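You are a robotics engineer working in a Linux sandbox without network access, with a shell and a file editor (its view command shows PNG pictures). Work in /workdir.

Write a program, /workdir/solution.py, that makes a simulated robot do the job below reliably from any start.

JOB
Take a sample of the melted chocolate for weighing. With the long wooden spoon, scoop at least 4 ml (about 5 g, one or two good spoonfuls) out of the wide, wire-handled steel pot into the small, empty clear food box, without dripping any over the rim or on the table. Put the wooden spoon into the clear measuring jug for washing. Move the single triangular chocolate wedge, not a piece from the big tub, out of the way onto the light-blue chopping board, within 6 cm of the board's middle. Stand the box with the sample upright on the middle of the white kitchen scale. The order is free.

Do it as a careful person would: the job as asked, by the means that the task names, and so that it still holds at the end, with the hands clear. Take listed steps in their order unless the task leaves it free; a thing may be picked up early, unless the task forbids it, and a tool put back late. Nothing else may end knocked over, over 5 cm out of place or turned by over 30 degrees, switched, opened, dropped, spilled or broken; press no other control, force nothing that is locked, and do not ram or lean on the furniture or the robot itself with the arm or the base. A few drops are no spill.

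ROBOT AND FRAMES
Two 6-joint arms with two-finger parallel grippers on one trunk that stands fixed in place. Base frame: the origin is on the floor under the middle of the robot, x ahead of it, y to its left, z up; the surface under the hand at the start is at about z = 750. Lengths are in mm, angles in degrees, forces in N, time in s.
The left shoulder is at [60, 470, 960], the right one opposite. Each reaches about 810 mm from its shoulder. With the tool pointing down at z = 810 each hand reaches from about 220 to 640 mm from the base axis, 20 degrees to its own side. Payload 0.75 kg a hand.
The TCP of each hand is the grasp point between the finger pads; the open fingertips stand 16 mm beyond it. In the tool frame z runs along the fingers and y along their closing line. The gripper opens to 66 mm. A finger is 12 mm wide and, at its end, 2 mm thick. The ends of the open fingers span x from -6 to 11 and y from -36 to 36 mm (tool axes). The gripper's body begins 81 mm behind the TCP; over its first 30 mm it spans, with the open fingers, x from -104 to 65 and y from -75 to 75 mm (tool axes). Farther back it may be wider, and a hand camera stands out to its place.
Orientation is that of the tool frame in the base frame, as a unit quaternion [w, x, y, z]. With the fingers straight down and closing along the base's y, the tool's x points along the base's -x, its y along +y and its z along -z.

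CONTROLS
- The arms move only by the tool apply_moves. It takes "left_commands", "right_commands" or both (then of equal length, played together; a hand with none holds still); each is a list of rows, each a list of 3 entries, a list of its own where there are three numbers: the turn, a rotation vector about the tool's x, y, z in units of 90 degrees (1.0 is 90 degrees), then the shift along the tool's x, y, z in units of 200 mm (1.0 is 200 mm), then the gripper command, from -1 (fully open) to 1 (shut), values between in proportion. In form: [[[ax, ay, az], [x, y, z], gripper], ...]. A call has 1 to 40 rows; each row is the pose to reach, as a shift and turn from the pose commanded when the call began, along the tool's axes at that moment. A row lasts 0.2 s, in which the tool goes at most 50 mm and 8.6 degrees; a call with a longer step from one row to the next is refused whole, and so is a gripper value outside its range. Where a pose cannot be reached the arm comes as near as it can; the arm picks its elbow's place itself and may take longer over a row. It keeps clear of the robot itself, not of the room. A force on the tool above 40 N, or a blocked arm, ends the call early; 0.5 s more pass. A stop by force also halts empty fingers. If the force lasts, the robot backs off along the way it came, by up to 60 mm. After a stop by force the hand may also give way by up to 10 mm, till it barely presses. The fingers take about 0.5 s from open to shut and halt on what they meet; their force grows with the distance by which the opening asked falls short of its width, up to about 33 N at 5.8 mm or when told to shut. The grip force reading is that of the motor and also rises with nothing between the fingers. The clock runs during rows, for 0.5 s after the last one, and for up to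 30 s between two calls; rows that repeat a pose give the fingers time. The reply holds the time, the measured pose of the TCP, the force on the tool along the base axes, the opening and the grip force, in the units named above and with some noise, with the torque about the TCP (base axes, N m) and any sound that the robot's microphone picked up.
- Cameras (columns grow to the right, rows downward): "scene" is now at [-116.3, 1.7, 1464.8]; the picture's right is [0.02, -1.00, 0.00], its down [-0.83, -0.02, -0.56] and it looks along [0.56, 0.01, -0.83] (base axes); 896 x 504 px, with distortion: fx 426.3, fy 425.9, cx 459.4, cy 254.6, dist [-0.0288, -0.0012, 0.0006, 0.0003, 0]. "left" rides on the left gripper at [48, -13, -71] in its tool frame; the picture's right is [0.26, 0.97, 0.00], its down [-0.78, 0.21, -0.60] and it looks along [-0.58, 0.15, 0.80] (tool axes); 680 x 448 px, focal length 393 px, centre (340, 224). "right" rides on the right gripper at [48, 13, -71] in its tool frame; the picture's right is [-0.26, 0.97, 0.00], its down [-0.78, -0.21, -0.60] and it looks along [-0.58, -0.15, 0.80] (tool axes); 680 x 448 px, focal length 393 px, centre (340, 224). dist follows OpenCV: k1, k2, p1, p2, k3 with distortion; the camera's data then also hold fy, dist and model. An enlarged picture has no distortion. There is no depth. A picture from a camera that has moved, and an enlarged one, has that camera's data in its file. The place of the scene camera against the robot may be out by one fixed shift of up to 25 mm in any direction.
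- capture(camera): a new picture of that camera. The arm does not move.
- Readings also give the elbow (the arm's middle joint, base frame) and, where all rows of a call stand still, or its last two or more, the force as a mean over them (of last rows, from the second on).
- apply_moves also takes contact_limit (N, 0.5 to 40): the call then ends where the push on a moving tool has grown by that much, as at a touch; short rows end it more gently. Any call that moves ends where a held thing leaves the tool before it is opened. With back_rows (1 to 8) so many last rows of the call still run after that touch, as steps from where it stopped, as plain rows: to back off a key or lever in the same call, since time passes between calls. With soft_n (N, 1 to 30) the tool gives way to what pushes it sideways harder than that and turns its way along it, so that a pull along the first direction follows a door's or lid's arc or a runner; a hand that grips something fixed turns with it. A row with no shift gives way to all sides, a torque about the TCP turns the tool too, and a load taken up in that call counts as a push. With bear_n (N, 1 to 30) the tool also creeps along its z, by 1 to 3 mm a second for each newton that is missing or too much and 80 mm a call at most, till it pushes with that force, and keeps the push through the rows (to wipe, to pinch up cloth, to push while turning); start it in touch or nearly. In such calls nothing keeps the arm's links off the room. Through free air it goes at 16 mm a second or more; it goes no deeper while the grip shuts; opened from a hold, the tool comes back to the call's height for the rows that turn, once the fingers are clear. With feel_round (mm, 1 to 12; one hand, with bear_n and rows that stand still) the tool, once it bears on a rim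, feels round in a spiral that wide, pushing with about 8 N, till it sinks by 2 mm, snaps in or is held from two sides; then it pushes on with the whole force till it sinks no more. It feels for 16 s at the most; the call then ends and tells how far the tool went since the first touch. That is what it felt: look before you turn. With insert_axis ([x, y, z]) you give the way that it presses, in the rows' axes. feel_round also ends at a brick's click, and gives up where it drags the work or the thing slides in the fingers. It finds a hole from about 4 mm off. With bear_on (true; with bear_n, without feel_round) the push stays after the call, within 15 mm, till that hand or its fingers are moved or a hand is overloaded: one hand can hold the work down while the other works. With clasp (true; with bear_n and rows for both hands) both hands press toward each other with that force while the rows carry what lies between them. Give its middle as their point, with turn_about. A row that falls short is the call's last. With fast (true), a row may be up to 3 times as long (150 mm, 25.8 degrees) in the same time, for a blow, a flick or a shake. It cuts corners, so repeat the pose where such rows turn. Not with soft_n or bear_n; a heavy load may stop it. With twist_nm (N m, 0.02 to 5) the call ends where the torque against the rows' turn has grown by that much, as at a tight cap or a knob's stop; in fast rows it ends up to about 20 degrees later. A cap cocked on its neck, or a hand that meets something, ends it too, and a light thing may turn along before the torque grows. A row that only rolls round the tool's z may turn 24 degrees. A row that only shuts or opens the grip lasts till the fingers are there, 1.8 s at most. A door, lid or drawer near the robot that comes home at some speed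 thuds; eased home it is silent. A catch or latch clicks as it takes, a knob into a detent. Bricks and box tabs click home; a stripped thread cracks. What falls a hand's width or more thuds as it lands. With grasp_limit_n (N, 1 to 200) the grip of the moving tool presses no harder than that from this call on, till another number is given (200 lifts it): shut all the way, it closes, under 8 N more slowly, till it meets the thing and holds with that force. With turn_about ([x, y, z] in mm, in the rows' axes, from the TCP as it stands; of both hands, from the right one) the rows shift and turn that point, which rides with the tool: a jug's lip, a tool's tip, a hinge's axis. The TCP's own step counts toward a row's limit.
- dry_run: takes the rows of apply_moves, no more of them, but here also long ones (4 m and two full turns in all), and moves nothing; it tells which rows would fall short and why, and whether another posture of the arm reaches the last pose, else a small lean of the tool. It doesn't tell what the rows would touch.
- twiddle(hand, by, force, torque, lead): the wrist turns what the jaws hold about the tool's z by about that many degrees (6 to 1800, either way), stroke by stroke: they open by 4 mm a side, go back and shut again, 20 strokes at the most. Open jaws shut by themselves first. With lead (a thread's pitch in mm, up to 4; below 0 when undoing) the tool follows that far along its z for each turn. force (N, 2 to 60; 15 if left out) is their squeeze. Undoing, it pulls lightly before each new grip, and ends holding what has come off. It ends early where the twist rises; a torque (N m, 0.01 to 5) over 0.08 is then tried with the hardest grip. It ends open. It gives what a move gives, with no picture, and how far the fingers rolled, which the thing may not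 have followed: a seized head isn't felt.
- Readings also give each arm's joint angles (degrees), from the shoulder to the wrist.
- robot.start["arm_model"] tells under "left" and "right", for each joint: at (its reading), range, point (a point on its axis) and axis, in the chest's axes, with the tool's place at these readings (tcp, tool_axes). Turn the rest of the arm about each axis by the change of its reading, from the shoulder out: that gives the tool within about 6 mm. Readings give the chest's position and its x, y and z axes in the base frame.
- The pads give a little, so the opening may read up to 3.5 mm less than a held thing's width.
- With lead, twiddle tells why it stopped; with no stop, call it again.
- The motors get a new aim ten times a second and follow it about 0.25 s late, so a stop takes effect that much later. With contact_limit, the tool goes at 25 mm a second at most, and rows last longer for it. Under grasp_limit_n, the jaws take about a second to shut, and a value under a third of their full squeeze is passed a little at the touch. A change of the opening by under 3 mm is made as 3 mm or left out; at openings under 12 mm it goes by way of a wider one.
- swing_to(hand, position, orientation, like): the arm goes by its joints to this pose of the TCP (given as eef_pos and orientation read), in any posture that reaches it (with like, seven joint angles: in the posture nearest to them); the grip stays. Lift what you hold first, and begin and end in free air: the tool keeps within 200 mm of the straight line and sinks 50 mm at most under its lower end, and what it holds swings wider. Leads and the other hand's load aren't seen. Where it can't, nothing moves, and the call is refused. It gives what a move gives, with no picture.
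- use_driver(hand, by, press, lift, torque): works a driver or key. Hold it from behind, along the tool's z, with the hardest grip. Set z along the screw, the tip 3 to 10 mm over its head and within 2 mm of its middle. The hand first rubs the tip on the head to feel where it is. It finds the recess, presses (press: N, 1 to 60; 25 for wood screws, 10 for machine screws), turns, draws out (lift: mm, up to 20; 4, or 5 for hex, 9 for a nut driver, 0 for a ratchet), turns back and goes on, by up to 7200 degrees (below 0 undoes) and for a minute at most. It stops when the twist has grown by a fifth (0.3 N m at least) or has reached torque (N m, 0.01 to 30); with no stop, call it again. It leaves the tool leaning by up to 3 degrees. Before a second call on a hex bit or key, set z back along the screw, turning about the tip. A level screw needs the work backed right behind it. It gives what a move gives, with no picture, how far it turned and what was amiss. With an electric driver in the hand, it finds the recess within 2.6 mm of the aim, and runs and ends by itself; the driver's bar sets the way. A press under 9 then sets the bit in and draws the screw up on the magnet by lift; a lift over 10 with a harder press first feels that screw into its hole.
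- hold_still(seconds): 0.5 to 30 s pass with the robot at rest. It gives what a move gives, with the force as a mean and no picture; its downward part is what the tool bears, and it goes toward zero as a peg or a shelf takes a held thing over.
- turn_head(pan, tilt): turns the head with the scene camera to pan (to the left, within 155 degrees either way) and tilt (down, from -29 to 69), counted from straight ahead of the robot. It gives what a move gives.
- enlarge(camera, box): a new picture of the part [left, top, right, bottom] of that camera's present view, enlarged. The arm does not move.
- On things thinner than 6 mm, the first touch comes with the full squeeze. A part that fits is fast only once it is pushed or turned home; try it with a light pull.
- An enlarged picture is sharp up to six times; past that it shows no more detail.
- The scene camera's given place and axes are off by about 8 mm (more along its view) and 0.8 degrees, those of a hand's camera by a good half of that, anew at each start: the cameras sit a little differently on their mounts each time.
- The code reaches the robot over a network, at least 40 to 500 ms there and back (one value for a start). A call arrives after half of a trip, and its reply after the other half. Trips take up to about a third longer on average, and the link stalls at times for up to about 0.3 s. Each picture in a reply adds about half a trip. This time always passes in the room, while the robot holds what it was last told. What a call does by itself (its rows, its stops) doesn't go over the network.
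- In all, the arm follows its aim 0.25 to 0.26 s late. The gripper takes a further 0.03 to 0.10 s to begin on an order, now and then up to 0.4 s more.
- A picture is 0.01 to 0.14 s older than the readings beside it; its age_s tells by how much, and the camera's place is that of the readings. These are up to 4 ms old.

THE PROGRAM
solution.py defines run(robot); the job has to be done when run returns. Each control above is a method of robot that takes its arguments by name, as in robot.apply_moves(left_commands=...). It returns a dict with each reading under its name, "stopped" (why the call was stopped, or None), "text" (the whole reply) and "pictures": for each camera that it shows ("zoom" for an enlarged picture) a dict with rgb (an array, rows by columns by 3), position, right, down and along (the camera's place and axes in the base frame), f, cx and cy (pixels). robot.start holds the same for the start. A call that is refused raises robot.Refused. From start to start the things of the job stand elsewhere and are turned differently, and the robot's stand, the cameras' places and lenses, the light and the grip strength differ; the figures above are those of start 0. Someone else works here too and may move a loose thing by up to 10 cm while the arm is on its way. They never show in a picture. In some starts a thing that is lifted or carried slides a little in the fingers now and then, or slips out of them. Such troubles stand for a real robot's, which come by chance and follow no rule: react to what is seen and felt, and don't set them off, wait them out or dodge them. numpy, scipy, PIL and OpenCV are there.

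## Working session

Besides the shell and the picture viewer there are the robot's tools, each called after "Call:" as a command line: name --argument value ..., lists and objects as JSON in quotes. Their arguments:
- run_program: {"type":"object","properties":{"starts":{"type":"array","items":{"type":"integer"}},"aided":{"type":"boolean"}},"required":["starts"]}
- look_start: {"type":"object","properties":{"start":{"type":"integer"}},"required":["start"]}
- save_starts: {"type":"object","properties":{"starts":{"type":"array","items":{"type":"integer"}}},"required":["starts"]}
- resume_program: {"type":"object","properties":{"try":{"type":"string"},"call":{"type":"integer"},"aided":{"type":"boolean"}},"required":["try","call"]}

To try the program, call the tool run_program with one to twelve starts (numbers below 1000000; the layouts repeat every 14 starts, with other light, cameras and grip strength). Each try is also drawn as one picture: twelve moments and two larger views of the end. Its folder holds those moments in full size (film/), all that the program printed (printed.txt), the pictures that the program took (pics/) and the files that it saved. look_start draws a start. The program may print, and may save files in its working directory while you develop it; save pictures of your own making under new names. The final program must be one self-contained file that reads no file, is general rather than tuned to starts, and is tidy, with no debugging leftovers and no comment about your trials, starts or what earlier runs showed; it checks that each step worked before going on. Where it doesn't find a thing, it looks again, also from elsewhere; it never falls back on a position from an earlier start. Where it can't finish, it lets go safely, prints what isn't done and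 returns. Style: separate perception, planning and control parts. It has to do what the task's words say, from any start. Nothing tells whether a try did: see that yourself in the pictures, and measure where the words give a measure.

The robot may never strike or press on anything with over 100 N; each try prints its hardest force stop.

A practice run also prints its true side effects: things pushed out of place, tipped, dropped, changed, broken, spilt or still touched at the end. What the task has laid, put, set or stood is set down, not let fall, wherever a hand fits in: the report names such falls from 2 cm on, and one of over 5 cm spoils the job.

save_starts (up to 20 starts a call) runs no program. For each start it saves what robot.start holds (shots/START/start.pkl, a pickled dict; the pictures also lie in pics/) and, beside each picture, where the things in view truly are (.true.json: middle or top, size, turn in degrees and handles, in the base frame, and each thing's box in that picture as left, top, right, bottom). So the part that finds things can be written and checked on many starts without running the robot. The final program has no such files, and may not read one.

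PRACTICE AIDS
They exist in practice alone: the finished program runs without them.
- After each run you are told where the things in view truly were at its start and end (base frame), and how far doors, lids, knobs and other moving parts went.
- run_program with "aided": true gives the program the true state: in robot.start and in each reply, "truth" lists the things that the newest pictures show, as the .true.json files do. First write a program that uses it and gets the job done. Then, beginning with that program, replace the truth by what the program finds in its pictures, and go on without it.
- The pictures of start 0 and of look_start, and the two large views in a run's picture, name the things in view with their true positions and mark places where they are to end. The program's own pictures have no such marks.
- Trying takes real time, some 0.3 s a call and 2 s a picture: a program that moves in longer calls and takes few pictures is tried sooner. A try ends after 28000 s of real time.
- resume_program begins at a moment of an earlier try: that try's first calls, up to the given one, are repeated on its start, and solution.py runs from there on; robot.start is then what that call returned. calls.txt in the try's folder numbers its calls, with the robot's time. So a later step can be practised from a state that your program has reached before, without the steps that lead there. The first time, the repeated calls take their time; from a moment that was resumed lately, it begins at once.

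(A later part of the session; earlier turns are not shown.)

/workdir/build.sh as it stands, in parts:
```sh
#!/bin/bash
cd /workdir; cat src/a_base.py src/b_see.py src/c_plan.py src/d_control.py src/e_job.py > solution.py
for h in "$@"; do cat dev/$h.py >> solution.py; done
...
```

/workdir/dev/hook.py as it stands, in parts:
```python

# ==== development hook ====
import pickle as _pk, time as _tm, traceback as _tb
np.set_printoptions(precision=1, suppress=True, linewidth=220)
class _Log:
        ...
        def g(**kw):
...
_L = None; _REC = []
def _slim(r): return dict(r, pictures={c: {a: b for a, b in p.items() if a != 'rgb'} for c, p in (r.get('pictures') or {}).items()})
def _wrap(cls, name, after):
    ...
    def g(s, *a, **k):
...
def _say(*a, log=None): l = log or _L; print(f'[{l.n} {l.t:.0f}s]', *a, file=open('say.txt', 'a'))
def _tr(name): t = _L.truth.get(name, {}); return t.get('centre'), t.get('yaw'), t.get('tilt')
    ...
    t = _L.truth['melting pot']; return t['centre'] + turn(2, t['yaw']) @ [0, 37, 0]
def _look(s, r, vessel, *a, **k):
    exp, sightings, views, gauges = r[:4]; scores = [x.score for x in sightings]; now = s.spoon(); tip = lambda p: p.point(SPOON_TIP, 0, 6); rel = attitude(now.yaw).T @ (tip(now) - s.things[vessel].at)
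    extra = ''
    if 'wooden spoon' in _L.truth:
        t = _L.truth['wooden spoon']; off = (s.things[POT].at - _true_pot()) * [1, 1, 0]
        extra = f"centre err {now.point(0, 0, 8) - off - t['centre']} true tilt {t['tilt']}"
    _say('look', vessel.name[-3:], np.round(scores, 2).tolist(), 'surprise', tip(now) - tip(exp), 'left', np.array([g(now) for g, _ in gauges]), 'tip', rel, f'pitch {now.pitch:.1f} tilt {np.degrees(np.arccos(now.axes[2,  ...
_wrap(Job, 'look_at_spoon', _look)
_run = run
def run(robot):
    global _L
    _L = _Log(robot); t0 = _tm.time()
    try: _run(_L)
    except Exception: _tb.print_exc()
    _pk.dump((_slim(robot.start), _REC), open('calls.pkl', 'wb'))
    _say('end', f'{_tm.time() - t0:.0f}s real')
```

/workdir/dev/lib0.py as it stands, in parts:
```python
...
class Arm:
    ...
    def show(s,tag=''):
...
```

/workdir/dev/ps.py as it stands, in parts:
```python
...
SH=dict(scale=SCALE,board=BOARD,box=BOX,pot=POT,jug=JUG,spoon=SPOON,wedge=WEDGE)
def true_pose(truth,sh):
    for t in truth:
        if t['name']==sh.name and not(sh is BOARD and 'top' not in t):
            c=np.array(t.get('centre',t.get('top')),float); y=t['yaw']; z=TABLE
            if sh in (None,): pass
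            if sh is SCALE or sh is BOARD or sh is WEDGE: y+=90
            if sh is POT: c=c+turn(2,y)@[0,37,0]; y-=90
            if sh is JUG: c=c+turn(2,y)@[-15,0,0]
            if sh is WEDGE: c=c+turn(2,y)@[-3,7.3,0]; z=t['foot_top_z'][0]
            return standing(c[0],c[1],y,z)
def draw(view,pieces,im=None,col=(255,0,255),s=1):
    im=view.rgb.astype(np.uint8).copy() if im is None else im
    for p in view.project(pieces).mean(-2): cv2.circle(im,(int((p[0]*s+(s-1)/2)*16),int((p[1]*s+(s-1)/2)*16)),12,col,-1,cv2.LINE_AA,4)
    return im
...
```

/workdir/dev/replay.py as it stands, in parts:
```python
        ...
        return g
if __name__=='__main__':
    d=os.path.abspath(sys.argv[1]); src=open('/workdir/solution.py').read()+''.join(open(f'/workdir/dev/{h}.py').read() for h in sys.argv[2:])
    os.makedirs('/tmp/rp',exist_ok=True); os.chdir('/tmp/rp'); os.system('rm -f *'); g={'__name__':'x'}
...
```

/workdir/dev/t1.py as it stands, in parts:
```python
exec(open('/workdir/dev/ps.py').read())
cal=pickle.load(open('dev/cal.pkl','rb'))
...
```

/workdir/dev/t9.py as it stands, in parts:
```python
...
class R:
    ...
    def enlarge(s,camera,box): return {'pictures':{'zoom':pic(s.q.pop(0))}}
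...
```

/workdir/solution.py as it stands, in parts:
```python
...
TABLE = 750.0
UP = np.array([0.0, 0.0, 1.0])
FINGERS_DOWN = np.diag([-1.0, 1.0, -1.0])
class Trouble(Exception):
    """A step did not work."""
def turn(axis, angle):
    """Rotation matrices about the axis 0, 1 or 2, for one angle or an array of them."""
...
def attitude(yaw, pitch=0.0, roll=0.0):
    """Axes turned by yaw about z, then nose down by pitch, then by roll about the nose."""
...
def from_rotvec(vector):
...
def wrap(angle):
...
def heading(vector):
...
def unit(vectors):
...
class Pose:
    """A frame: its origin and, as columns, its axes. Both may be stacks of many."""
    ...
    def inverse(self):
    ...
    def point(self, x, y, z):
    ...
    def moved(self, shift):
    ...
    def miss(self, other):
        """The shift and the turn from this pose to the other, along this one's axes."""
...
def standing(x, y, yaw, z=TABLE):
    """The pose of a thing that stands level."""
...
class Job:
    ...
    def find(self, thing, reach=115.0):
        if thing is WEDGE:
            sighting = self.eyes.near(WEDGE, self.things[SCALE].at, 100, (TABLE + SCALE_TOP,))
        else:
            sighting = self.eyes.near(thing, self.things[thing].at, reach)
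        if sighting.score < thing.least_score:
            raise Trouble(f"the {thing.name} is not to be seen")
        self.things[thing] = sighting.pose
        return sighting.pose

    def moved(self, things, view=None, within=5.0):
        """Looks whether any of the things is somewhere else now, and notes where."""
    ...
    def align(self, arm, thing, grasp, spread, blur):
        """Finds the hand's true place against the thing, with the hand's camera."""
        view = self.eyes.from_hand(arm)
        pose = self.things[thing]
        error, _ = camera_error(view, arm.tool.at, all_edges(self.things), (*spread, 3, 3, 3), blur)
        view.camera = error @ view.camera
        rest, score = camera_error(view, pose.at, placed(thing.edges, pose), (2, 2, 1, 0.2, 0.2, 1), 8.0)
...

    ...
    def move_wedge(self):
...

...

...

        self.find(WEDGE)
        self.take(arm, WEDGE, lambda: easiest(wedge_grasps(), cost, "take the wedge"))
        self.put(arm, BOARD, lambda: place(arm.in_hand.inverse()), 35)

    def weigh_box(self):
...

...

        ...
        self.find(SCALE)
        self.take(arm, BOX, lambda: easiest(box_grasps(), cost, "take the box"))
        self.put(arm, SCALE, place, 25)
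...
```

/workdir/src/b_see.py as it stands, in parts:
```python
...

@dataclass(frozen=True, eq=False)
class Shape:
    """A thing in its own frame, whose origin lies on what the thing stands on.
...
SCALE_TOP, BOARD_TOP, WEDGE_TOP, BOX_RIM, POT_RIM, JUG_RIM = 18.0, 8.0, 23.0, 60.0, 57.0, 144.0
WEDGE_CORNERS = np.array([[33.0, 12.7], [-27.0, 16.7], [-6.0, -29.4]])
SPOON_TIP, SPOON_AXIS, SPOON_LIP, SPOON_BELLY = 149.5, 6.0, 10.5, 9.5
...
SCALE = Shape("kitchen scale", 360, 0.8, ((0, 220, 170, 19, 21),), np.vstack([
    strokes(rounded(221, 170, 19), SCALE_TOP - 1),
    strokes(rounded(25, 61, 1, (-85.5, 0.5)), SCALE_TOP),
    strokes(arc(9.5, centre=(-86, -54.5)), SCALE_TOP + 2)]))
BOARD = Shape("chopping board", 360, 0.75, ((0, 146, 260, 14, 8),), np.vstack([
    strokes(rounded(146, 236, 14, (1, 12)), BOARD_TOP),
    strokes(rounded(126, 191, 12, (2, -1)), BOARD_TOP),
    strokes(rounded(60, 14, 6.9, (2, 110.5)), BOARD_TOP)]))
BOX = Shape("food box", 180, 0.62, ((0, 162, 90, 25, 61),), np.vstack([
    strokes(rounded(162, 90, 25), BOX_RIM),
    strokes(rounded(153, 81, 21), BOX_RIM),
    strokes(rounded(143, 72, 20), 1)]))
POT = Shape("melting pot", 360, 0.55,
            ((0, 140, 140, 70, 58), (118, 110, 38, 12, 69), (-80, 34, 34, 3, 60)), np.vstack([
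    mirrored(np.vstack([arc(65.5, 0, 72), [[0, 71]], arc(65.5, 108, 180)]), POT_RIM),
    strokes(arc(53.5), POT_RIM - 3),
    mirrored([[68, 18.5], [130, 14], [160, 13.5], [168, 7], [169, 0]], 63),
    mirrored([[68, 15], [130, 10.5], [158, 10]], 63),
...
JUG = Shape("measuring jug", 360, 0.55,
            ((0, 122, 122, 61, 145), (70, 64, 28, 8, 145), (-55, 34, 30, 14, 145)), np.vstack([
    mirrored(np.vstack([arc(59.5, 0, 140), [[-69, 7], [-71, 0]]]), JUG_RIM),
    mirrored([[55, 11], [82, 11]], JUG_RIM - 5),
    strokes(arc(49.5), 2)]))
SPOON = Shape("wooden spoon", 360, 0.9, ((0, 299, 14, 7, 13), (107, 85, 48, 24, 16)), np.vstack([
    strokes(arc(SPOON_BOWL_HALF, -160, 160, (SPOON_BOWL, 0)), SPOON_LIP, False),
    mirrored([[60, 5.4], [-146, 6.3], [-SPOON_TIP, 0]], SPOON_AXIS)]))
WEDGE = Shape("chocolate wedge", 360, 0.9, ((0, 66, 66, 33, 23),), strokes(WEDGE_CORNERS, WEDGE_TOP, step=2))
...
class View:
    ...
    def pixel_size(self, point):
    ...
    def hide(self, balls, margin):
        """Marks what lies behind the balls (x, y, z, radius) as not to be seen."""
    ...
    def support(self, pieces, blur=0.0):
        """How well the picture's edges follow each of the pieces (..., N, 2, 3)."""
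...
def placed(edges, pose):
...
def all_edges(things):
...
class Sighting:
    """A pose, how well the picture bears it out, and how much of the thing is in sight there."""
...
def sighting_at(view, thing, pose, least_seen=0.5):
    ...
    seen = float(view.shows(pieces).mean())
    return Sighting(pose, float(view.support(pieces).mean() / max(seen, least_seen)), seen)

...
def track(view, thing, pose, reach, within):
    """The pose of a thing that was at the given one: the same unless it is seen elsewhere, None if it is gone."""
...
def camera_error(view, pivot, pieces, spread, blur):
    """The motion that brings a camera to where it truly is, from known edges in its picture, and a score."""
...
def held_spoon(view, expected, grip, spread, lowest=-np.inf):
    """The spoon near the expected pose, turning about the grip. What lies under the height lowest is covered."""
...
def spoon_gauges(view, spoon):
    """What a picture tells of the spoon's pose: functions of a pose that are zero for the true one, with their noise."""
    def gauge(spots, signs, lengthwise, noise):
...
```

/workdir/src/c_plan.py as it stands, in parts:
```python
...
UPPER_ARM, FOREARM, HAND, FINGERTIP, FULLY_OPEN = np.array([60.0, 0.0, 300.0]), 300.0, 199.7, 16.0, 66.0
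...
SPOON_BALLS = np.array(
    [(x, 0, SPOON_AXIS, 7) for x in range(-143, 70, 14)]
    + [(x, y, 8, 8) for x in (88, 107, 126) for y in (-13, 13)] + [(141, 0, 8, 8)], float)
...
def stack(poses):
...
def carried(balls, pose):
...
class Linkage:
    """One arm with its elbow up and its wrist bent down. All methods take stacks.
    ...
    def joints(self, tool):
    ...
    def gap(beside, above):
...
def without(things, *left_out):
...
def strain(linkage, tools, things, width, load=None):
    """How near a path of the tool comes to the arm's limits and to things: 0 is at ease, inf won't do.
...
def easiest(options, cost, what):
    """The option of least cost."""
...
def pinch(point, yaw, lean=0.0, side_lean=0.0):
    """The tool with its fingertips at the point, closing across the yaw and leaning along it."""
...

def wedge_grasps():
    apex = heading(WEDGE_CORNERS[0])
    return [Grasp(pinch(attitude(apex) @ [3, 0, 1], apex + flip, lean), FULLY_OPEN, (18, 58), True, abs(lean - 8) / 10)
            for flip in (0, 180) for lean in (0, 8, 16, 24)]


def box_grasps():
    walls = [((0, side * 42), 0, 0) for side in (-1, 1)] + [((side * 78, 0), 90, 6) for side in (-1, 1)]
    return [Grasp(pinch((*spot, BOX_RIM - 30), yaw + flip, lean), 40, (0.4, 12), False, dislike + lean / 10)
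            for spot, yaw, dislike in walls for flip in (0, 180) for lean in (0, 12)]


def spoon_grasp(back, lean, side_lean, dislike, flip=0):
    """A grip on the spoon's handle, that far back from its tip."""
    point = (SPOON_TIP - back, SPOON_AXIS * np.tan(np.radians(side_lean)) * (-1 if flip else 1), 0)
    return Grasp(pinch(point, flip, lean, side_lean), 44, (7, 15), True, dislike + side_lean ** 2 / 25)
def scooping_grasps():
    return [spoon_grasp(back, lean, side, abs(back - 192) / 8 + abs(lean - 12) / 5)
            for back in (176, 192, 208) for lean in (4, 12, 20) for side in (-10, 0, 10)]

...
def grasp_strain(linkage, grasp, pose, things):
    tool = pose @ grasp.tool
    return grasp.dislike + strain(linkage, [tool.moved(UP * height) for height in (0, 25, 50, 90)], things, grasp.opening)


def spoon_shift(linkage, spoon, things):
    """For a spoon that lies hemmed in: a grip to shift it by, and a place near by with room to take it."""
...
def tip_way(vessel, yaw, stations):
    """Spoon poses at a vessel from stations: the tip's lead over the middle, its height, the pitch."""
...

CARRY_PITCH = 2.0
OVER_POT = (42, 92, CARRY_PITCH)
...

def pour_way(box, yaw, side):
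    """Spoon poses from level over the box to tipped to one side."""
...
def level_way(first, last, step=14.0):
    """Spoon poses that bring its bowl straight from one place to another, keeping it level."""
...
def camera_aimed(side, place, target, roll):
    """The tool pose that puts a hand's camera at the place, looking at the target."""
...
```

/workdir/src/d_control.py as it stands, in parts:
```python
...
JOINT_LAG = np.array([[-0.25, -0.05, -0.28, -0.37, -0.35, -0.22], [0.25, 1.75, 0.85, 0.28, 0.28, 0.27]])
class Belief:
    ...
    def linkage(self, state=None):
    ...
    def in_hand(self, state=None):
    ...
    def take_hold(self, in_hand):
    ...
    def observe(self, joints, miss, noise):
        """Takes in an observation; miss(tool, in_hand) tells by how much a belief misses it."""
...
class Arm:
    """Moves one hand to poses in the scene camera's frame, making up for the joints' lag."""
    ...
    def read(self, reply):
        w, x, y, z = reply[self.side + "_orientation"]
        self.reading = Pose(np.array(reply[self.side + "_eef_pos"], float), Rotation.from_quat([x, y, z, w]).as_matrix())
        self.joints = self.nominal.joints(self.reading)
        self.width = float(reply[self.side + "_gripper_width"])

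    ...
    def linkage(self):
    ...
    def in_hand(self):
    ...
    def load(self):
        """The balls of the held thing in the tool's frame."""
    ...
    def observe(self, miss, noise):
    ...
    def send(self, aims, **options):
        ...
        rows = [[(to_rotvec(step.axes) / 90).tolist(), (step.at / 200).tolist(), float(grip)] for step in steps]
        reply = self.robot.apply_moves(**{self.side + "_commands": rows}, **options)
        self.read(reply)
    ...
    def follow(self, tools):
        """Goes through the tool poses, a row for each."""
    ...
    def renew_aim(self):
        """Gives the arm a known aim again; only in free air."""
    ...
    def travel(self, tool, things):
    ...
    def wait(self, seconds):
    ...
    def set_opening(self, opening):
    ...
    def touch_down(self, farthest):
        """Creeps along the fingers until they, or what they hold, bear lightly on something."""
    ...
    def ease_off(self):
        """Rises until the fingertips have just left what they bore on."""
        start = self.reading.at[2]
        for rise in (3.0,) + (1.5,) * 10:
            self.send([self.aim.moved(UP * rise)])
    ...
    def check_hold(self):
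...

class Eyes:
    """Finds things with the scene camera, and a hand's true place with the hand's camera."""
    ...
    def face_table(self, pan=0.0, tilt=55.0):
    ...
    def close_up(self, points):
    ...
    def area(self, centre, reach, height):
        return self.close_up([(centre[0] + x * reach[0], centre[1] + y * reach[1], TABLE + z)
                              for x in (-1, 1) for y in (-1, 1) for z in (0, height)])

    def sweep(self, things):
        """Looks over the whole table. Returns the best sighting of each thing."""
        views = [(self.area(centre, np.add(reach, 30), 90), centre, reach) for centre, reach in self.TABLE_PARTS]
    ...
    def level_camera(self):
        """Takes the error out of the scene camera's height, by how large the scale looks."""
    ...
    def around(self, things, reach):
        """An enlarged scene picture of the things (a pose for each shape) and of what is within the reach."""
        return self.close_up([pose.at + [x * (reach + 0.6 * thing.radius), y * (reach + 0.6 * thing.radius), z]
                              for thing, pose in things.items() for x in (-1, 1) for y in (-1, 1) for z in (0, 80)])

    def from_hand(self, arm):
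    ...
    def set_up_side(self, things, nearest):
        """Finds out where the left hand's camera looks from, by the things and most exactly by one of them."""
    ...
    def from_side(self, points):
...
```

View /tmp/m1.png

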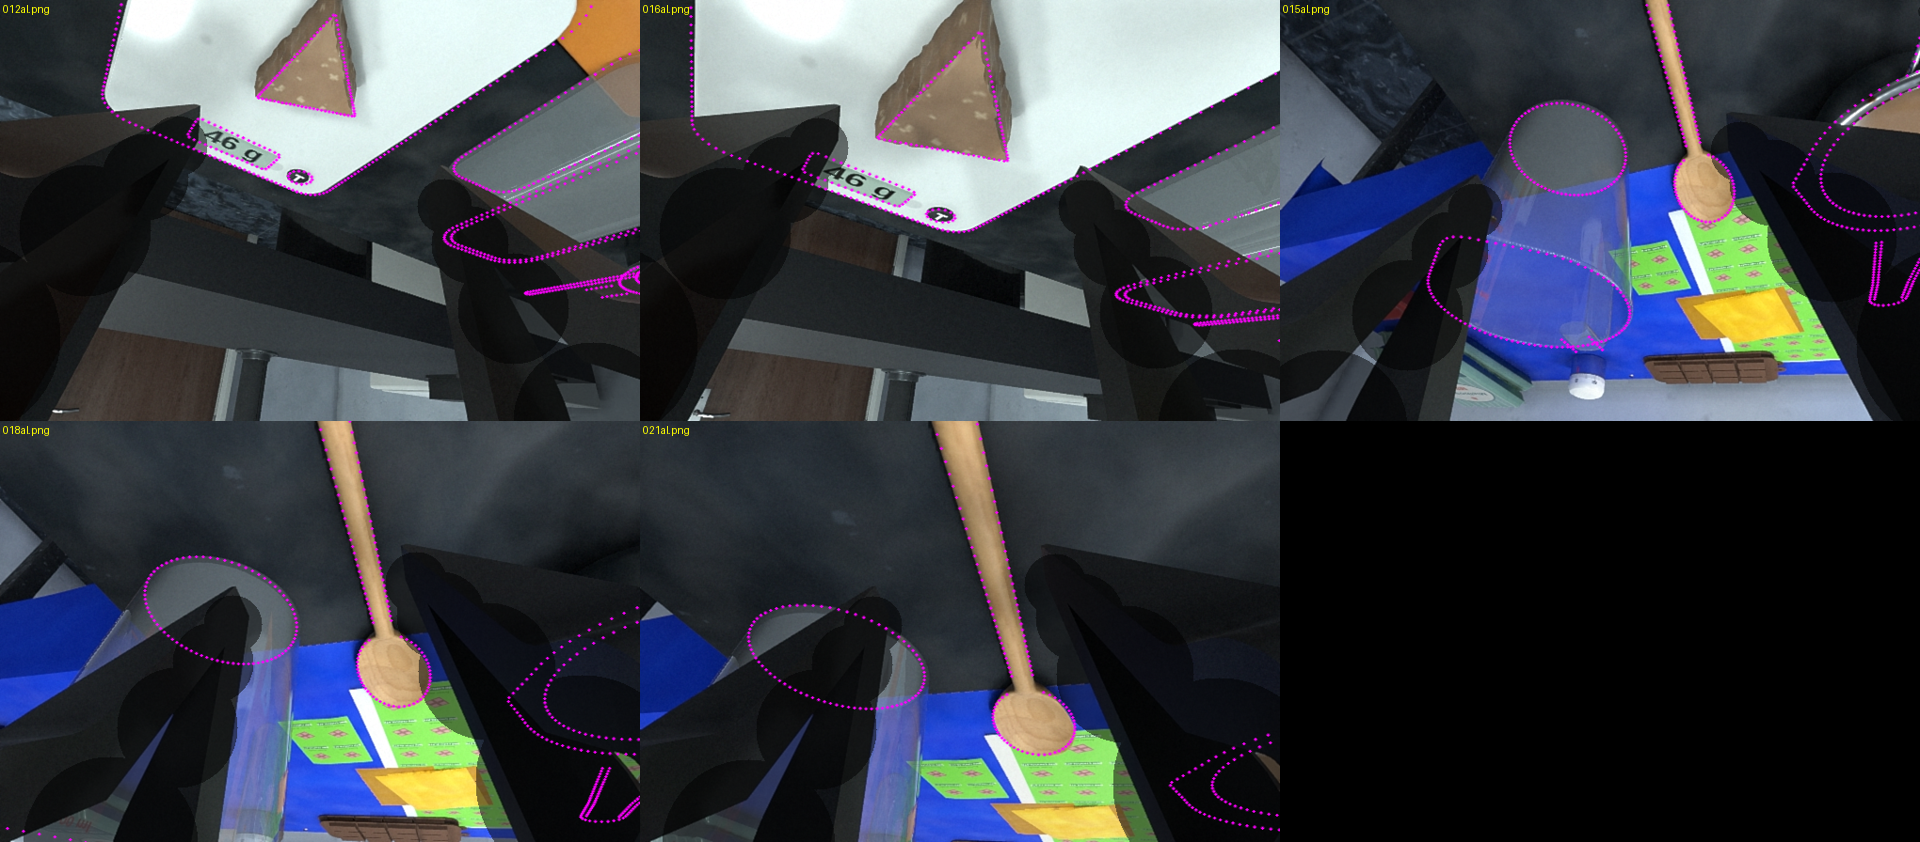

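```bash
cd /workdir; python3 - <<'E'
s=open('src/c_plan.py').read()
a=s.index('def wedge_grasps'); b=s.index('def box_grasps')
s=s[:a]+'''def wedge_grasps():
    """Grips on a corner and the side across from it; the fingers lean so that they cannot miss the corner."""
    grasps = []
    for k, dislike in ((2, 0), (1, 3)):
        corner, first, last = np.roll(WEDGE_CORNERS, -k, axis=0)
        along = unit(last - first)
        middle = (corner + first + along * ((corner - first) @ along)) / 2
        for way in (along, -along):
            grasps += [Grasp(pinch((*(middle + way * 8 * np.tan(np.radians(lean))), 6), heading(way), lean),
                             FULLY_OPEN, (25, 60), False, dislike + abs(abs(lean) - 28) / 4 + (lean < 0))
                       for lean in (-28, -18, 18, 28)]
    return grasps


'''+s[b:]
s=s.replace('''    tool = pose @ grasp.tool
    return grasp.dislike + strain(linkage, [tool.moved(UP * height) for height in (0, 25, 50, 90)], things, grasp.opening)''','''    tool = pose @ grasp.tool
    way = [backed(tool, distance) for distance in (90, 50, 25, 0)] + [tool.moved(UP * 45)]
    return grasp.dislike + strain(linkage, way, things, grasp.opening)''')
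s=s.replace('''@dataclass(frozen=True, eq=False)
class Grasp:''','''def backed(tool, distance):
    """The tool drawn back along its fingers."""
    return tool.moved(-distance * tool.axes[:, 2])


@dataclass(frozen=True, eq=False)
class Grasp:''')
s=s.replace("abs(lean - 12) / 5","abs(lean - 8) / 5").replace("for lean in (4, 12, 20)","for lean in (0, 8, 16)")
a=s.index('CARRY_PITCH = '); b=s.index('def pour_way')
s=s[:a]+'''CARRY_PITCH = -2.0
ABOVE_POT = (36, 108, CARRY_PITCH)
DIP = ((33, 88, 18), (30, 72, 36), (30, 42, 36), (31, 9, 36))
SCOOP = ((38, 22, 29), (41, 35, 21), (42, 47, 14), (42, 60, 7), (42, 74, 3))
OVER_POT = (42, 92, CARRY_PITCH)
POUR = ((CARRY_PITCH, 0), (8, 28), (15, 55), (22, 80))
INTO_JUG = ((40, JUG_RIM + 40, CARRY_PITCH), (25, JUG_RIM + 28, 30), (5, JUG_RIM + 20, 66),
            (10, JUG_RIM - 55, 66), (24, 12, 66))


def spoon_strain(linkage, in_hand, poses, things, vessel):
    """The strain of a way of the spoon at a vessel, which the spoon but not the hand may come close to."""
    tools = [pose @ in_hand.inverse() for pose in poses]
    return (strain(linkage, tools, things, 12.0)
            + strain(linkage, tools, without(things, vessel), 12.0, carried(SPOON_BALLS, in_hand)))


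def scoop_options(linkage, in_hand, things):
    """The cost of scooping at each of some yaws."""
    pot = things[POT]
    bearing = linkage.bearing(pot.at)
    return {bearing + turned: abs(turned + 10) / 10 + spoon_strain(
        linkage, in_hand, tip_way(pot, bearing + turned, (ABOVE_POT, *DIP, *SCOOP, OVER_POT)), things, POT)
        for turned in range(-40, 41, 10)}


'''+s[b:]
open('src/c_plan.py','w').write(s)

s=open('src/b_see.py').read()
s=s.replace("    return Sighting(pose, float(view.support(pieces).mean() / max(seen, least_seen)), seen)",
"    return Sighting(pose, float(view.support(pieces, 0.6 / view.pixel_size(pose.at)).mean() / max(seen, least_seen)), seen)")
open('src/b_see.py','w').write(s)

s=open('src/d_control.py').read()
s=s.replace("for rise in (3.0,) + (1.5,) * 10:","for rise in (6.0,) + (1.6,) * 10:")
s=s.replace("    def sweep(self, things):\n","    def sweep(self, things):\n")
open('src/d_control.py','w').write(s)
E
cat > src/e_job.py <<'E'
# ----------------------------------------------------------------------------------------------
# The job
# ----------------------------------------------------------------------------------------------

PAN_MIDDLE = 18.0
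SIDE_POST = np.array([215.0, 275.0, 965.0])
VESSELS = (POT, BOX, JUG)


class Job:
    def __init__(self, robot):
        self.robot = robot
        self.left, self.right = Arm(robot, "left"), Arm(robot, "right")
        self.eyes = Eyes(robot, (self.left, self.right))
        self.things = {}
        self.taken_from = {}
        self.sample = 0.0
        self.spoon_in_jug = None
        self.watching = False

    # -- looking ---------------------------------------------------------------------------------

    def park(self, arm):
        """Takes a hand out of the scene camera's sight."""
        place = Pose(arm.linkage.shoulder + [240, -10 * arm.linkage.sign, 120], FINGERS_DOWN)
        if arm.tool.gap(place)[0] > 40:
            arm.travel(place, self.things)
        self.watching = self.watching and arm is self.right

    def survey(self):
        for arm in (self.left, self.right):
            if not arm.held:
                self.park(arm)
        if not self.things:
            self.eyes.face_table()
            self.eyes.level_camera()
        standing_free = {SCALE, BOARD, BOX, POT, JUG, SPOON} - {self.left.held, self.right.held}
        for thing, sighting in self.eyes.sweep(standing_free).items():
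            if sighting.score >= thing.least_score:
                self.things[thing] = sighting.pose

    def floors(self, thing):
        """Where a thing may stand: (middle, reach, height) of each place."""
        places = [(self.things[thing].at, 115.0, TABLE)] if thing in self.things and thing is not WEDGE else []
        if thing in (WEDGE, BOX) and SCALE in self.things:
            places.append((self.things[SCALE].at, 100.0, TABLE + SCALE_TOP))
        if thing is WEDGE and BOARD in self.things:
            places.append((self.things[BOARD].at, 110.0, TABLE + BOARD_TOP))
        return sorted(places, key=lambda place: thing in self.things and abs(place[2] - self.things[thing].at[2]))

    def find(self, thing):
        for centre, reach, floor in self.floors(thing):
            sighting = self.eyes.near(thing, centre, reach, (floor,))
            if sighting.score >= thing.least_score:
                self.things[thing] = sighting.pose
                return sighting.pose
        raise Trouble(f"the {thing.name} is not to be seen")

    def check_still(self, things, view=None, within=5.0):
        """Makes sure that none of the things has been moved, as far as they show."""
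        things = {thing: self.things[thing] for thing in things if thing in self.things}
        view = view or self.eyes.around(things, 90.0)
        for arm in (self.left, self.right):
            if arm.held:
                view.hide(carried(arm.load, arm.tool), 8.0)
        for thing, old in things.items():
            new = track(view, thing, old, 115.0, within)
            if new is not old and (new is not None or within < 10):
                self.things[thing] = new or old
                raise Trouble(f"the {thing.name} has been moved")

    def align(self, arm, thing, grasp, spread, blur):
        """Finds the hand's true place against the thing, with the hand's camera."""
        view = self.eyes.from_hand(arm)
        pose = self.things[thing]
        error, _ = camera_error(view, arm.tool.at, all_edges(self.things), (*spread, 3, 3, 3), blur)
        view.camera = error @ view.camera
        rest, score = camera_error(view, pose.at, placed(thing.edges, pose), (2, 2, 1, 0.2, 0.2, 1), 8.0)
        view.camera, error = rest @ view.camera, rest @ error
        if score < 0.55 * thing.least_score:
            raise Trouble(f"the {thing.name} is not under the hand")
        spot = Pose((pose @ grasp.tool).at, pose.axes)
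        from_tool = (error @ arm.tool).inverse() @ spot
        arm.observe(lambda tool, _: spot.miss(tool @ from_tool), (1.2, 1.2, 6, 1.2, 1.2, 1.2))
        return view, score

    # -- handling --------------------------------------------------------------------------------

    def approach(self, arm, thing, grasp):
        """Brings the open hand just short of its grip, in stages, looking at each."""
        tool = self.things[thing] @ grasp.tool
        near = [other for other, pose in self.things.items()
                if other is thing or other in VESSELS and np.linalg.norm(pose.at - tool.at) < 280]
        distances = (165, 85) if thing is SPOON else (95,)
        arm.set_opening(FULLY_OPEN)
        arm.travel(backed(tool, distances[0]).moved(20 * tool.axes[:, 0]), self.things)
        self.watching = self.watching and arm is self.right
        for distance in distances:
            first = distance == distances[0]
            if not first:
                arm.set_opening(grasp.opening)
                arm.reach(backed(tool, distance), 12.0, 8.0)
            self.check_still(near)
            view, _ = self.align(arm, thing, grasp, (14, 14, 4) if first else (6, 6, 3), 14.0)
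            if thing is SPOON:
                self.check_still([JUG], view, 20.0)
        arm.reach(backed(tool, 48), 10.0, 5.0)
        self.align(arm, thing, grasp, (5, 5, 3), 10.0)
        arm.set_opening(grasp.opening)

    def take(self, arm, thing, grasp):
        self.approach(arm, thing, grasp)
        pose = self.things[thing]
        tool = pose @ grasp.tool
        arm.reach(backed(tool, 30), 8.0, 2.5)
        if grasp.grounded:
            arm.reach(backed(tool, 7 + abs(tool.axes[2, 1]) * grasp.opening / 2), 6.0, 5.0)
            arm.set_opening(24)
            arm.touch_down(25)
            arm.observe(lambda hand, _: hand.at[2] - tool.at[2] - 1.5, [1.0])
            arm.ease_off()
        else:
            arm.reach(tool, 6.0, 4.0)
        arm.set_opening(0)
        arm.held, arm.grasp = thing, grasp
        arm.belief.take_hold(grasp.tool.moved(UP * (arm.tool.at[2] - tool.at[2])).inverse())
        arm.check_hold()
        self.taken_from[thing] = self.things.pop(thing)

    def set_down(self, arm, target):
        thing, tool = arm.held, target @ arm.in_hand.inverse()
        arm.reach(tool.moved(UP * 12), 8.0, 3.0)
        arm.check_hold()
        arm.reach(tool.moved(-UP), 4.0, 8.0)
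        arm.set_opening(arm.grasp.opening)
        arm.held = None
        self.things[thing] = target
        arm.reach(backed(arm.tool, 70), 12.0, 10.0)

    def put(self, arm, target, support=None):
        """Carries the held thing, just high enough, to its place on the support."""
        tool = target @ arm.in_hand.inverse()
        height = max(arm.tool.at[2], tool.at[2]) + 22
        arm.reach(arm.tool.moved(UP * (height - arm.tool.at[2])), 8.0, 8.0)
        arm.check_hold()
        arm.travel(tool.moved(UP * (height - tool.at[2])), without(self.things, support, SCALE))
        arm.check_hold()
        if support:
            self.check_still([support])
        self.set_down(arm, target)

    # -- the wedge and the box -------------------------------------------------------------------

    def wedge_is_placed(self):
        wedge, board = self.find(WEDGE), self.things[BOARD]
        return wedge.at[2] == TABLE + BOARD_TOP and np.linalg.norm((wedge.at - board.at)[:2]) < 40

    def move_wedge(self):
        arm = self.left

        def place(in_hand):
            board = self.things[BOARD].at
            spot = board + 12 * unit((arm.linkage.shoulder - board) * [1, 1, 0])
            places = [standing(*spot[:2], yaw, TABLE + BOARD_TOP) for yaw in range(0, 360, 15)]
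            tools = [pose @ in_hand.inverse() for pose in places]
            costs = [strain(arm.linkage, [tool, backed(tool, 70)], others, FULLY_OPEN)
                     + abs(wrap(pose.yaw - start.yaw)) / 45 for pose, tool in zip(places, tools)]
            return min(costs), places[int(np.argmin(costs))]

        start = self.things.get(WEDGE) or self.taken_from[WEDGE]
        others = without(self.things, WEDGE, SCALE, BOARD)
        if not arm.held:
            self.take(arm, WEDGE, easiest(wedge_grasps(), lambda grasp: place(grasp.tool.inverse())[0]
                                          + grasp_strain(arm.linkage, grasp, start, others), "take the wedge"))
        self.put(arm, place(arm.in_hand)[1], BOARD)

    def pan_middle(self):
        return self.things[SCALE].point(PAN_MIDDLE, 0, SCALE_TOP)

    def box_is_placed(self):
        self.find(SCALE)
        return np.linalg.norm(self.find(BOX).at - self.pan_middle()) < 16

    def weigh_box(self):
        arm = self.left
        start, yaw = self.things.get(BOX) or self.taken_from[BOX], self.things[SCALE].yaw
        place = Pose(self.pan_middle(), turn(2, yaw + 180 * round(wrap(start.yaw - yaw) / 180)))
        others = without(self.things, BOX, SCALE)
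        if not arm.held:
            self.take(arm, BOX, easiest(box_grasps(), lambda grasp: sum(
                grasp_strain(arm.linkage, grasp, pose, others) for pose in (start, place)), "take the box"))
        self.put(arm, place, SCALE)

    # -- the spoon -------------------------------------------------------------------------------

    def spoon(self):
        return self.right.tool @ self.right.in_hand

    def guide(self, poses, step):
        """Leads the held spoon through the poses."""
        arm = self.right
        way = sum((level_way(first, last, step) for first, last in zip([self.spoon()] + poses, poses)), [])
        arm.follow([pose @ arm.in_hand.inverse() for pose in way])
        arm.check_hold()

    def watch_from_side(self):
        """Posts the left hand where its camera sees the pot and the box from the side."""
        if self.watching:
            return
        arm = self.left
        target = (self.things[POT].at + self.things[BOX].at) / 2 + 105 * UP
        options = [camera_aimed("left", SIDE_POST, target, roll) for roll in range(-180, 180, 15)]
        arm.set_opening(FULLY_OPEN)
        arm.travel(easiest(options, lambda tool: strain(arm.linkage, [tool], self.things, FULLY_OPEN) + tool.axes[2, 2],
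                           "watch from the side"), self.things)
        self.eyes.set_up_side(without(self.things, WEDGE), POT)
        self.watching = True

    def look_at_spoon(self, *vessels):
        """Finds the held spoon from above and from the side, and makes sure that the vessels are in place."""
        arm, spoon = self.right, self.spoon()
        ends = spoon.place([[SPOON_TIP, 0, 0], [-SPOON_TIP, 0, 0]])
        points = np.vstack([ends + margin for margin in np.vstack([np.eye(3), -np.eye(3)]) * 40])
        around = [corners(self.things[vessel].at, [vessel.solids[0][1] / 2 + 25] * 2, 60) for vessel in vessels]
        views = [self.eyes.close_up(np.vstack([points, *around])), self.eyes.from_side(points)]
        for spread in ((6, 6, 6, 4, 4, 3), (14, 12, 12, 8, 18, 5)):
            sightings = [held_spoon(view, spoon, arm.tool.at, spread) for view in views]
            if all(seen.score > 0.8 or seen.seen < 0.4 for seen in sightings):
                break
        gauges = sum((spoon_gauges(view, seen.pose) for view, seen in zip(views, sightings) if seen.score > 0.7), [])
        if not gauges:
            raise Trouble("the spoon is not to be seen in the hand")
        arm.observe(lambda tool, in_hand: [gauge(tool @ in_hand) for gauge, _ in gauges], [noise for _, noise in gauges])
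        self.check_still(vessels, views[0])
        return spoon, sightings, views, gauges

    def take_spoon(self):
        arm = self.right
        for _ in range(3):
            spoon, others = self.find(SPOON), without(self.things, SPOON)
            costs = {grasp: grasp_strain(arm.linkage, grasp, spoon, others) for grasp in scooping_grasps()}
            fit = [grasp for grasp in sorted(costs, key=costs.get)[:8] if costs[grasp] < 30]
            if fit:
                break
            grasp, place = spoon_shift(arm.linkage, spoon, others)
            self.take(arm, SPOON, grasp)
            arm.reach(arm.tool.moved(UP * 10), 4.0, 8.0)
            self.set_down(arm, place)
            self.park(arm)
        self.take(arm, SPOON, easiest(fit, lambda grasp: costs[grasp] + min(
            scoop_options(arm.linkage, grasp.tool.inverse(), others).values()), "take the spoon"))
        arm.reach(arm.tool.moved(UP * 150), 12.0, 8.0)
        arm.renew_aim()
        arm.check_hold()

    def scoop(self):
        arm, pot = self.right, self.things[POT]
        costs = scoop_options(arm.linkage, arm.in_hand, self.things)
        yaw = easiest(costs, costs.get, "the pot")
        above = tip_way(pot, yaw, [ABOVE_POT])[0]
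        self.guide([above.moved(UP * max(0.0, self.spoon().at[2] - above.at[2] - 20))], 18.0)
        self.look_at_spoon(POT, JUG)
        self.guide(tip_way(pot, yaw, DIP[:2]), 12.0)
        self.look_at_spoon(POT)
        self.guide(tip_way(pot, yaw, DIP[1:]), 7.0)
        if self.spoon().point(SPOON_TIP, 0, SPOON_AXIS)[2] > TABLE + DIP[-1][1] + 2.5:
            self.guide(tip_way(pot, yaw, DIP[-1:]), 7.0)
        self.deepest = self.spoon()
        self.guide(tip_way(pot, yaw, SCOOP), 5.0)
        self.look_at_spoon(POT)
        self.guide(tip_way(pot, yaw, SCOOP[-1:]), 5.0)
        arm.wait(4.0)
        self.guide(tip_way(pot, yaw, [OVER_POT]), 6.0)
        self.look_at_spoon(POT, BOX)

    def pour(self):
        arm, box = self.right, self.things[BOX]
        bearing = arm.linkage.bearing(box.at)
        yaw, side = easiest([(bearing + turned, side) for turned in range(-40, 41, 10) for side in (-1, 1)],
                            lambda way: spoon_strain(arm.linkage, arm.in_hand, pour_way(box, *way), self.things, BOX)
                            + abs(way[0] - bearing) / 10, "the box")
        way = pour_way(box, yaw, side)
        self.guide(way[:1], 12.0)
        self.look_at_spoon(BOX)
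        self.guide(way, 8.0)
        arm.wait(5.0)
        self.look_at_spoon(BOX)
        self.guide(way[-2::-1], 8.0)
        self.look_at_spoon(BOX)

    def take_sample(self):
        if not self.right.held:
            self.find(POT)
            self.find(BOX)
        self.watch_from_side()
        if not self.right.held:
            self.take_spoon()
        self.scoop()
        self.pour()
        self.sample += 5

    def spoon_to_jug(self):
        arm = self.right
        self.watch_from_side()
        if not arm.held:
            self.take_spoon()
        self.check_still([JUG])
        jug, start = self.things[JUG], self.spoon()

        def way(yaw):
            into = tip_way(jug, yaw, INTO_JUG)
            high = start.moved(UP * (into[0].at[2] - start.at[2]))
            return [high] + level_way(high, into[0], 40.0) + into

        poses = way(easiest(np.arange(-180, 180, 10.0), lambda yaw: abs(wrap(yaw - start.yaw)) / 100
                            + spoon_strain(arm.linkage, arm.in_hand, way(yaw), self.things, JUG), "the jug"))
        self.guide(poses[:-4], 18.0)
        self.look_at_spoon(JUG)
        self.guide(poses[-4:-2], 12.0)
        self.look_at_spoon(JUG)
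        self.guide(poses[-3:], 9.0)
        self.spoon_in_jug = self.spoon()
        arm.set_opening(36)
        arm.held = None
        arm.reach(backed(arm.tool, 60), 10.0, 10.0)
        arm.reach(arm.tool.moved(UP * 60), 15.0, 10.0)

    # -- the whole -------------------------------------------------------------------------------

    def recover(self):
        """Gets the hands clear after a trouble and looks where things are now."""
        for arm in (self.left, self.right):
            if arm.tool.at[2] < 900 and not (arm is self.left and self.watching):
                if not arm.held:
                    arm.set_opening(max(arm.opening, 44))
                if arm.held in (None, SPOON):
                    arm.reach(arm.tool.moved(UP * 70), 10.0, 15.0)
                    arm.renew_aim()
        self.survey()

    def achieve(self, is_done, act, arm):
        for _ in range(5):
            try:
                if not arm.held and is_done():
                    return True
                act()
                if not arm.held:
                    self.park(arm)
                elif is_done():
                    return True
            except (Trouble, self.robot.Refused) as trouble:
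                print(trouble)
                self.recover()
        return False


def run(robot):
    job = Job(robot)
    job.survey()
    job.achieve(job.wedge_is_placed, job.move_wedge, job.left)
    job.achieve(lambda: job.sample > 4, job.take_sample, job.right)
    job.achieve(lambda: job.spoon_in_jug is not None, job.spoon_to_jug, job.right)
    job.park(job.left)
    job.achieve(job.box_is_placed, job.weigh_box, job.left)
E
python3 - <<'E'
s=open('/workdir/src/d_control.py').read()
s=s.replace('''        return self.close_up([(centre[0] + x * reach[0], centre[1] + y * reach[1], TABLE + z)
                              for x in (-1, 1) for y in (-1, 1) for z in (0, height)])''','''        return self.close_up(corners(centre, reach, height))''')
s=s.replace('''        return self.close_up([pose.at + [x * (reach + 0.6 * thing.radius), y * (reach + 0.6 * thing.radius), z]
                              for thing, pose in things.items() for x in (-1, 1) for y in (-1, 1) for z in (0, 80)])''','''        return self.close_up(np.vstack([corners(pose.at, [reach + 0.6 * thing.radius] * 2, 80)
                                        for thing, pose in things.items()]))''')
s=s.replace('''class Eyes:''','''def corners(centre, reach, height):
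    """The corners of a block that stands on the table."""
    return np.array([(centre[0] + x * reach[0], centre[1] + y * reach[1], TABLE + z)
                     for x in (-1, 1) for y in (-1, 1) for z in (0, height)])


class Eyes:''')
open('/workdir/src/d_control.py','w').write(s)
s=open('/workdir/dev/hook.py').read()
import re
s=re.sub(r"_wrap\(Job, 'moved'.*\n","",s)
s=s.replace("def _look(s, r, vessel, *a, **k):","def _look(s, r, vessel, *a, **k):")
s=s.replace("_wrap(Job, 'look_at_spoon', _look)","""_wrap(Job, 'look_at_spoon', _look)
_wrap(Job, 'scoop', lambda s, r: _say('deepest', attitude(s.deepest.yaw).T @ (s.deepest.point(SPOON_TIP, 0, 6) - s.things[POT].at), round(s.deepest.pitch, 1)))
_wrap(Job, 'set_down', lambda s, r, arm, t: _say('set down', t.at))
_rec = Job.recover
def _recover(s): _say('TROUBLE', repr(sys.exc_info()[1]), [f.name for f in _tb.extract_tb(sys.exc_info()[2]) if f.name != 'g'], {k: _tr(k) for k in ('wooden spoon', 'chocolate wedge', 'food box', 'measuring jug')}); _rec(s)
Job.recover = _recover""").replace("import pickle as _pk,","import sys, pickle as _pk,")
s=s.replace("    _pk.dump((_slim(robot.start)","    _L.enlarge(camera='scene', box=[230, 190, 430, 310])\n    _pk.dump((_slim(robot.start)")
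open('/workdir/dev/hook.py','w').write(s)
E
./build.sh hook
cat > dev/simplan.py <<'E'
"""kinematic dry run of the planning on all layouts with a perfect robot and perfect sight"""
import sys,time,glob,pickle
exec(open('/workdir/solution.py').read().split('# ==== dev')[0]); np.set_printoptions(precision=1,suppress=True,linewidth=200)
ns={}; exec(open('/workdir/dev/ps.py').read().split("def true_pose")[1].split('def draw')[0].join(['def true_pose','']),globals())
import json
def quat(R): x,y,z,w=Rotation.from_matrix(R).as_quat(); return [w,x,y,z]
class Bot:
    class Refused(Exception): pass
    def __init__(s):
        s.p={'left':Pose(np.array([261.7,125.7,1081.4]),FINGERS_DOWN),'right':Pose(np.array([276.,-88.9,1081]),FINGERS_DOWN)}; s.w={'left':66,'right':66}; s.start=s.rep(); s.t=0; s.hold=10; s.trace=[]
    def rep(s):
        r={'stopped':None,'text':''}
        for k in s.p: r[k+'_eef_pos']=s.p[k].at; r[k+'_orientation']=quat(s.p[k].axes); r[k+'_gripper_width']=s.w[k]
        return r
    def apply_moves(s,**kw):
        for k in s.p:
            if k+'_commands' in kw:
                rows=kw[k+'_commands']; s.t+=0.2*len(rows)+0.7; p0=s.p[k]
                for r in rows: s.p[k]=p0@Pose(np.array(r[1])*200,from_rotvec(np.array(r[0])*90)); s.trace.append((k,s.p[k]))
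                s.w[k]=max((1-rows[-1][2])*33,s.hold)
        return s.rep()
    def swing_to(s,**k): return s.rep()
JOINT_LAG[:]=0
def truth(start):
    for f in (f'/workdir/shots/{start}/pics/000_scene.true.json',): return json.load(open(f))['things']
def dry(start,edit=None):
    T=truth(start); b=Bot(); j=Job(b); j.things={sh:true_pose(T,sh) for sh in(SCALE,BOARD,BOX,POT,JUG,SPOON,WEDGE)}
    if edit: edit(j.things)
    j.find=lambda t:j.things[t]; j.check_still=lambda *a,**k:None; j.align=lambda *a:(None,1); j.look_at_spoon=lambda *a,**k:None; j.eyes.set_up_side=lambda *a:None
    Arm.touch_down=lambda s,f:s.follow([j.things[SPOON]@G[0].tool]); Arm.ease_off=lambda s:None; Arm.observe=lambda *a:None; G=[None]; tk=j.take; out=[]
    def take(arm,th,g):
        G[0]=g; b.hold={WEDGE:48,SPOON:11,BOX:3}[th]; tk(arm,th,g); z=g.tool.axes[:,2]; out.append(f"{th.name[-5:]}[{g.tool.at[0]:.0f},{g.tool.at[1]:.0f} z{z[0]:.2f},{z[1]:.2f} q{arm.joints[3:].round()}]")
    j.take=take; j.park(j.left); j.park(j.right); t0=time.time()
    for f in (j.move_wedge,lambda:j.park(j.left),j.watch_from_side,j.take_spoon,j.scoop,j.pour,j.scoop,j.pour,j.spoon_to_jug,lambda:j.park(j.right),lambda:j.park(j.left),j.weigh_box,lambda:j.park(j.left)):
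        n=len(b.trace)
        try: f()
        except Trouble as e: out.append(f'FAIL {f.__name__} {e}'); break
        if len(b.trace)>n and f.__name__!='<lambda>':
            k=b.trace[n][0]; q=Linkage(k).joints(stack([p for _,p in b.trace[n:]])); out.append(f'{f.__name__[:6]}:{q[:,4].min():.0f}-{q[:,4].max():.0f}')
    print(start,f'{b.t:.0f}s cpu {time.time()-t0:.0f}s',*out)
if __name__=='__main__':
    for s in range(14): dry(s)
E
ls shots; python3 dev/simplan.py
```

```text
0
1
10
11
12
13
14
15
16
17
18
19
2
3
4
5
6
7
8
9
0 218s cpu 1s wedge[-8,-7 z0.47,-0.03 q[-65.  20. 102.]] move_w:20-94 watch_:28-94 spoon[-63,2 z0.28,-0.17 q[-34.  35.  82.]] take_s:35-94 scoop:35-99 pour:34-88 scoop:34-99 pour:34-88 spoon_:37-105 d box[0,-42 z0.00,0.00 q[   0.   54. -135.]] weigh_:45-94
1 208s cpu 1s wedge[-12,-2 z0.32,0.34 q[-42.  45. 118.]] move_w:40-94 watch_:30-94 spoon[-63,0 z0.28,0.00 q[-25.  29.  72.]] take_s:29-94 scoop:33-107 pour:33-92 scoop:33-107 pour:33-92 spoon_:46-105 d box[0,-42 z0.00,0.00 q[ 0. 59. 43.]] weigh_:47-94
2 209s cpu 1s wedge[-12,-2 z0.32,0.34 q[-43.  44. 126.]] move_w:44-94 watch_:24-94 spoon[-47,2 z0.28,-0.17 q[-29.  41.  79.]] take_s:41-94 scoop:38-104 pour:32-100 scoop:32-104 pour:32-100 spoon_:35-102 d box[0,-42 z0.00,0.00 q[ 0. 57. 61.]] weigh_:47-94
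3 218s cpu 1s wedge[-8,-7 z0.47,-0.03 q[-65.  20. 102.]] move_w:20-94 watch_:27-94 spoon[-47,0 z0.28,0.00 q[-32.  23.  78.]] take_s:23-94 scoop:30-99 pour:30-91 scoop:30-99 pour:30-91 spoon_:37-103 d box[0,-42 z0.00,0.00 q[   0.   50. -121.]] weigh_:45-94
4 215s cpu 1s wedge[-12,-2 z0.32,0.34 q[-43.  44. 126.]] move_w:44-94 watch_:24-94 spoon[-47,2 z0.28,-0.17 q[-29.  41.  79.]] take_s:41-94 scoop:38-104 pour:37-89 scoop:37-104 pour:37-89 spoon_:40-102 d box[0,-42 z0.00,0.00 q[   0.   49. -146.]] weigh_:43-94
5 209s cpu 1s wedge[-12,-2 z0.32,0.34 q[-43.  44. 126.]] move_w:44-94 watch_:24-94 spoon[-63,0 z0.28,0.00 q[-23.  34.  70.]] take_s:34-94 scoop:33-107 pour:33-79 scoop:33-107 pour:33-79 spoon_:42-104 d box[0,-42 z0.00,0.00 q[ 0. 61. 51.]] weigh_:47-94
6 224s cpu 1s wedge[-12,-2 z0.32,0.34 q[-43.  44. 126.]] move_w:44-94 watch_:25-94 spoon[-31,2 z0.28,-0.17 q[  2.  67. 153.]] take_s:67-98 scoop:39-105 pour:39-90 scoop:39-105 pour:39-90 spoon_:43-101 d box[0,-42 z0.00,0.00 q[   0.   54. -140.]] weigh_:43-94
7 226s cpu 1s wedge[-12,-2 z0.32,0.34 q[-43.  44. 126.]] move_w:44-94 watch_:25-94 spoon[-47,0 z0.28,0.00 q[-10.  61. 153.]] take_s:61-94 scoop:31-101 pour:31-91 scoop:31-101 pour:31-91 spoon_:42-104 d box[0,-42 z0.00,0.00 q[   0.   54. -152.]] weigh_:43-94
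8 209s cpu 1s wedge[-12,-2 z0.32,0.34 q[-42.  45. 118.]] move_w:40-94 watch_:27-94 spoon[-63,2 z0.28,-0.17 q[-28.  42.  73.]] take_s:42-94 scoop:33-107 pour:33-89 scoop:33-107 pour:33-89 spoon_:41-101 d box[0,-42 z0.00,0.00 q[-0. 66. 54.]] weigh_:51-94
9 211s cpu 1s wedge[-12,-2 z0.32,0.34 q[-42.  45. 118.]] move_w:40-94 watch_:25-94 spoon[-63,0 z0.28,0.00 q[-25.  29.  72.]] take_s:29-94 scoop:33-107 pour:31-91 scoop:32-107 pour:31-91 spoon_:35-105 d box[0,-42 z0.00,0.00 q[-0. 61. 59.]] weigh_:51-94
10 220s cpu 1s wedge[-12,-2 z0.32,0.34 q[-43.  44. 126.]] move_w:44-94 watch_:25-94 spoon[-63,0 z0.28,0.00 q[-29.  28.  82.]] take_s:28-94 scoop:34-111 pour:33-91 scoop:34-111 pour:33-91 spoon_:38-103 d box[0,-42 z0.00,0.00 q[  -0.   47. -136.]] weigh_:43-94
11 242s cpu 2s wedge[-12,-2 z0.32,0.34 q[-43.  44. 126.]] move_w:44-94 watch_:25-94 spoon[50,2 z0.00,-0.17 q[-9. 60. 47.]] spoon[-47,-2 z0.28,0.17 q[-31.  30. 109.]] take_s:30-94 scoop:28-97 pour:28-63 scoop:28-97 pour:28-63 spoon_:66-100 d box[0,-42 z0.00,0.00 q[ 0. 56. 38.]] weigh_:47-94
12 219s cpu 1s wedge[-12,-2 z0.32,0.34 q[-43.  44. 126.]] move_w:44-94 watch_:26-94 spoon[-47,0 z0.28,0.00 q[ -6.  69. 161.]] take_s:69-101 scoop:31-101 pour:31-91 scoop:31-101 pour:31-91 spoon_:43-102 d box[0,-42 z0.00,0.00 q[-0. 59. 67.]] weigh_:47-94
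13 208s cpu 1s wedge[-12,-2 z0.32,0.34 q[-42.  45. 118.]] move_w:40-94 watch_:24-94 spoon[-47,0 z0.28,0.00 q[-25.  31.  71.]] take_s:31-94 scoop:34-108 pour:34-91 scoop:34-108 pour:34-91 spoon_:43-104 d box[0,-42 z0.00,0.00 q[-0. 47. 59.]] weigh_:47-94
```

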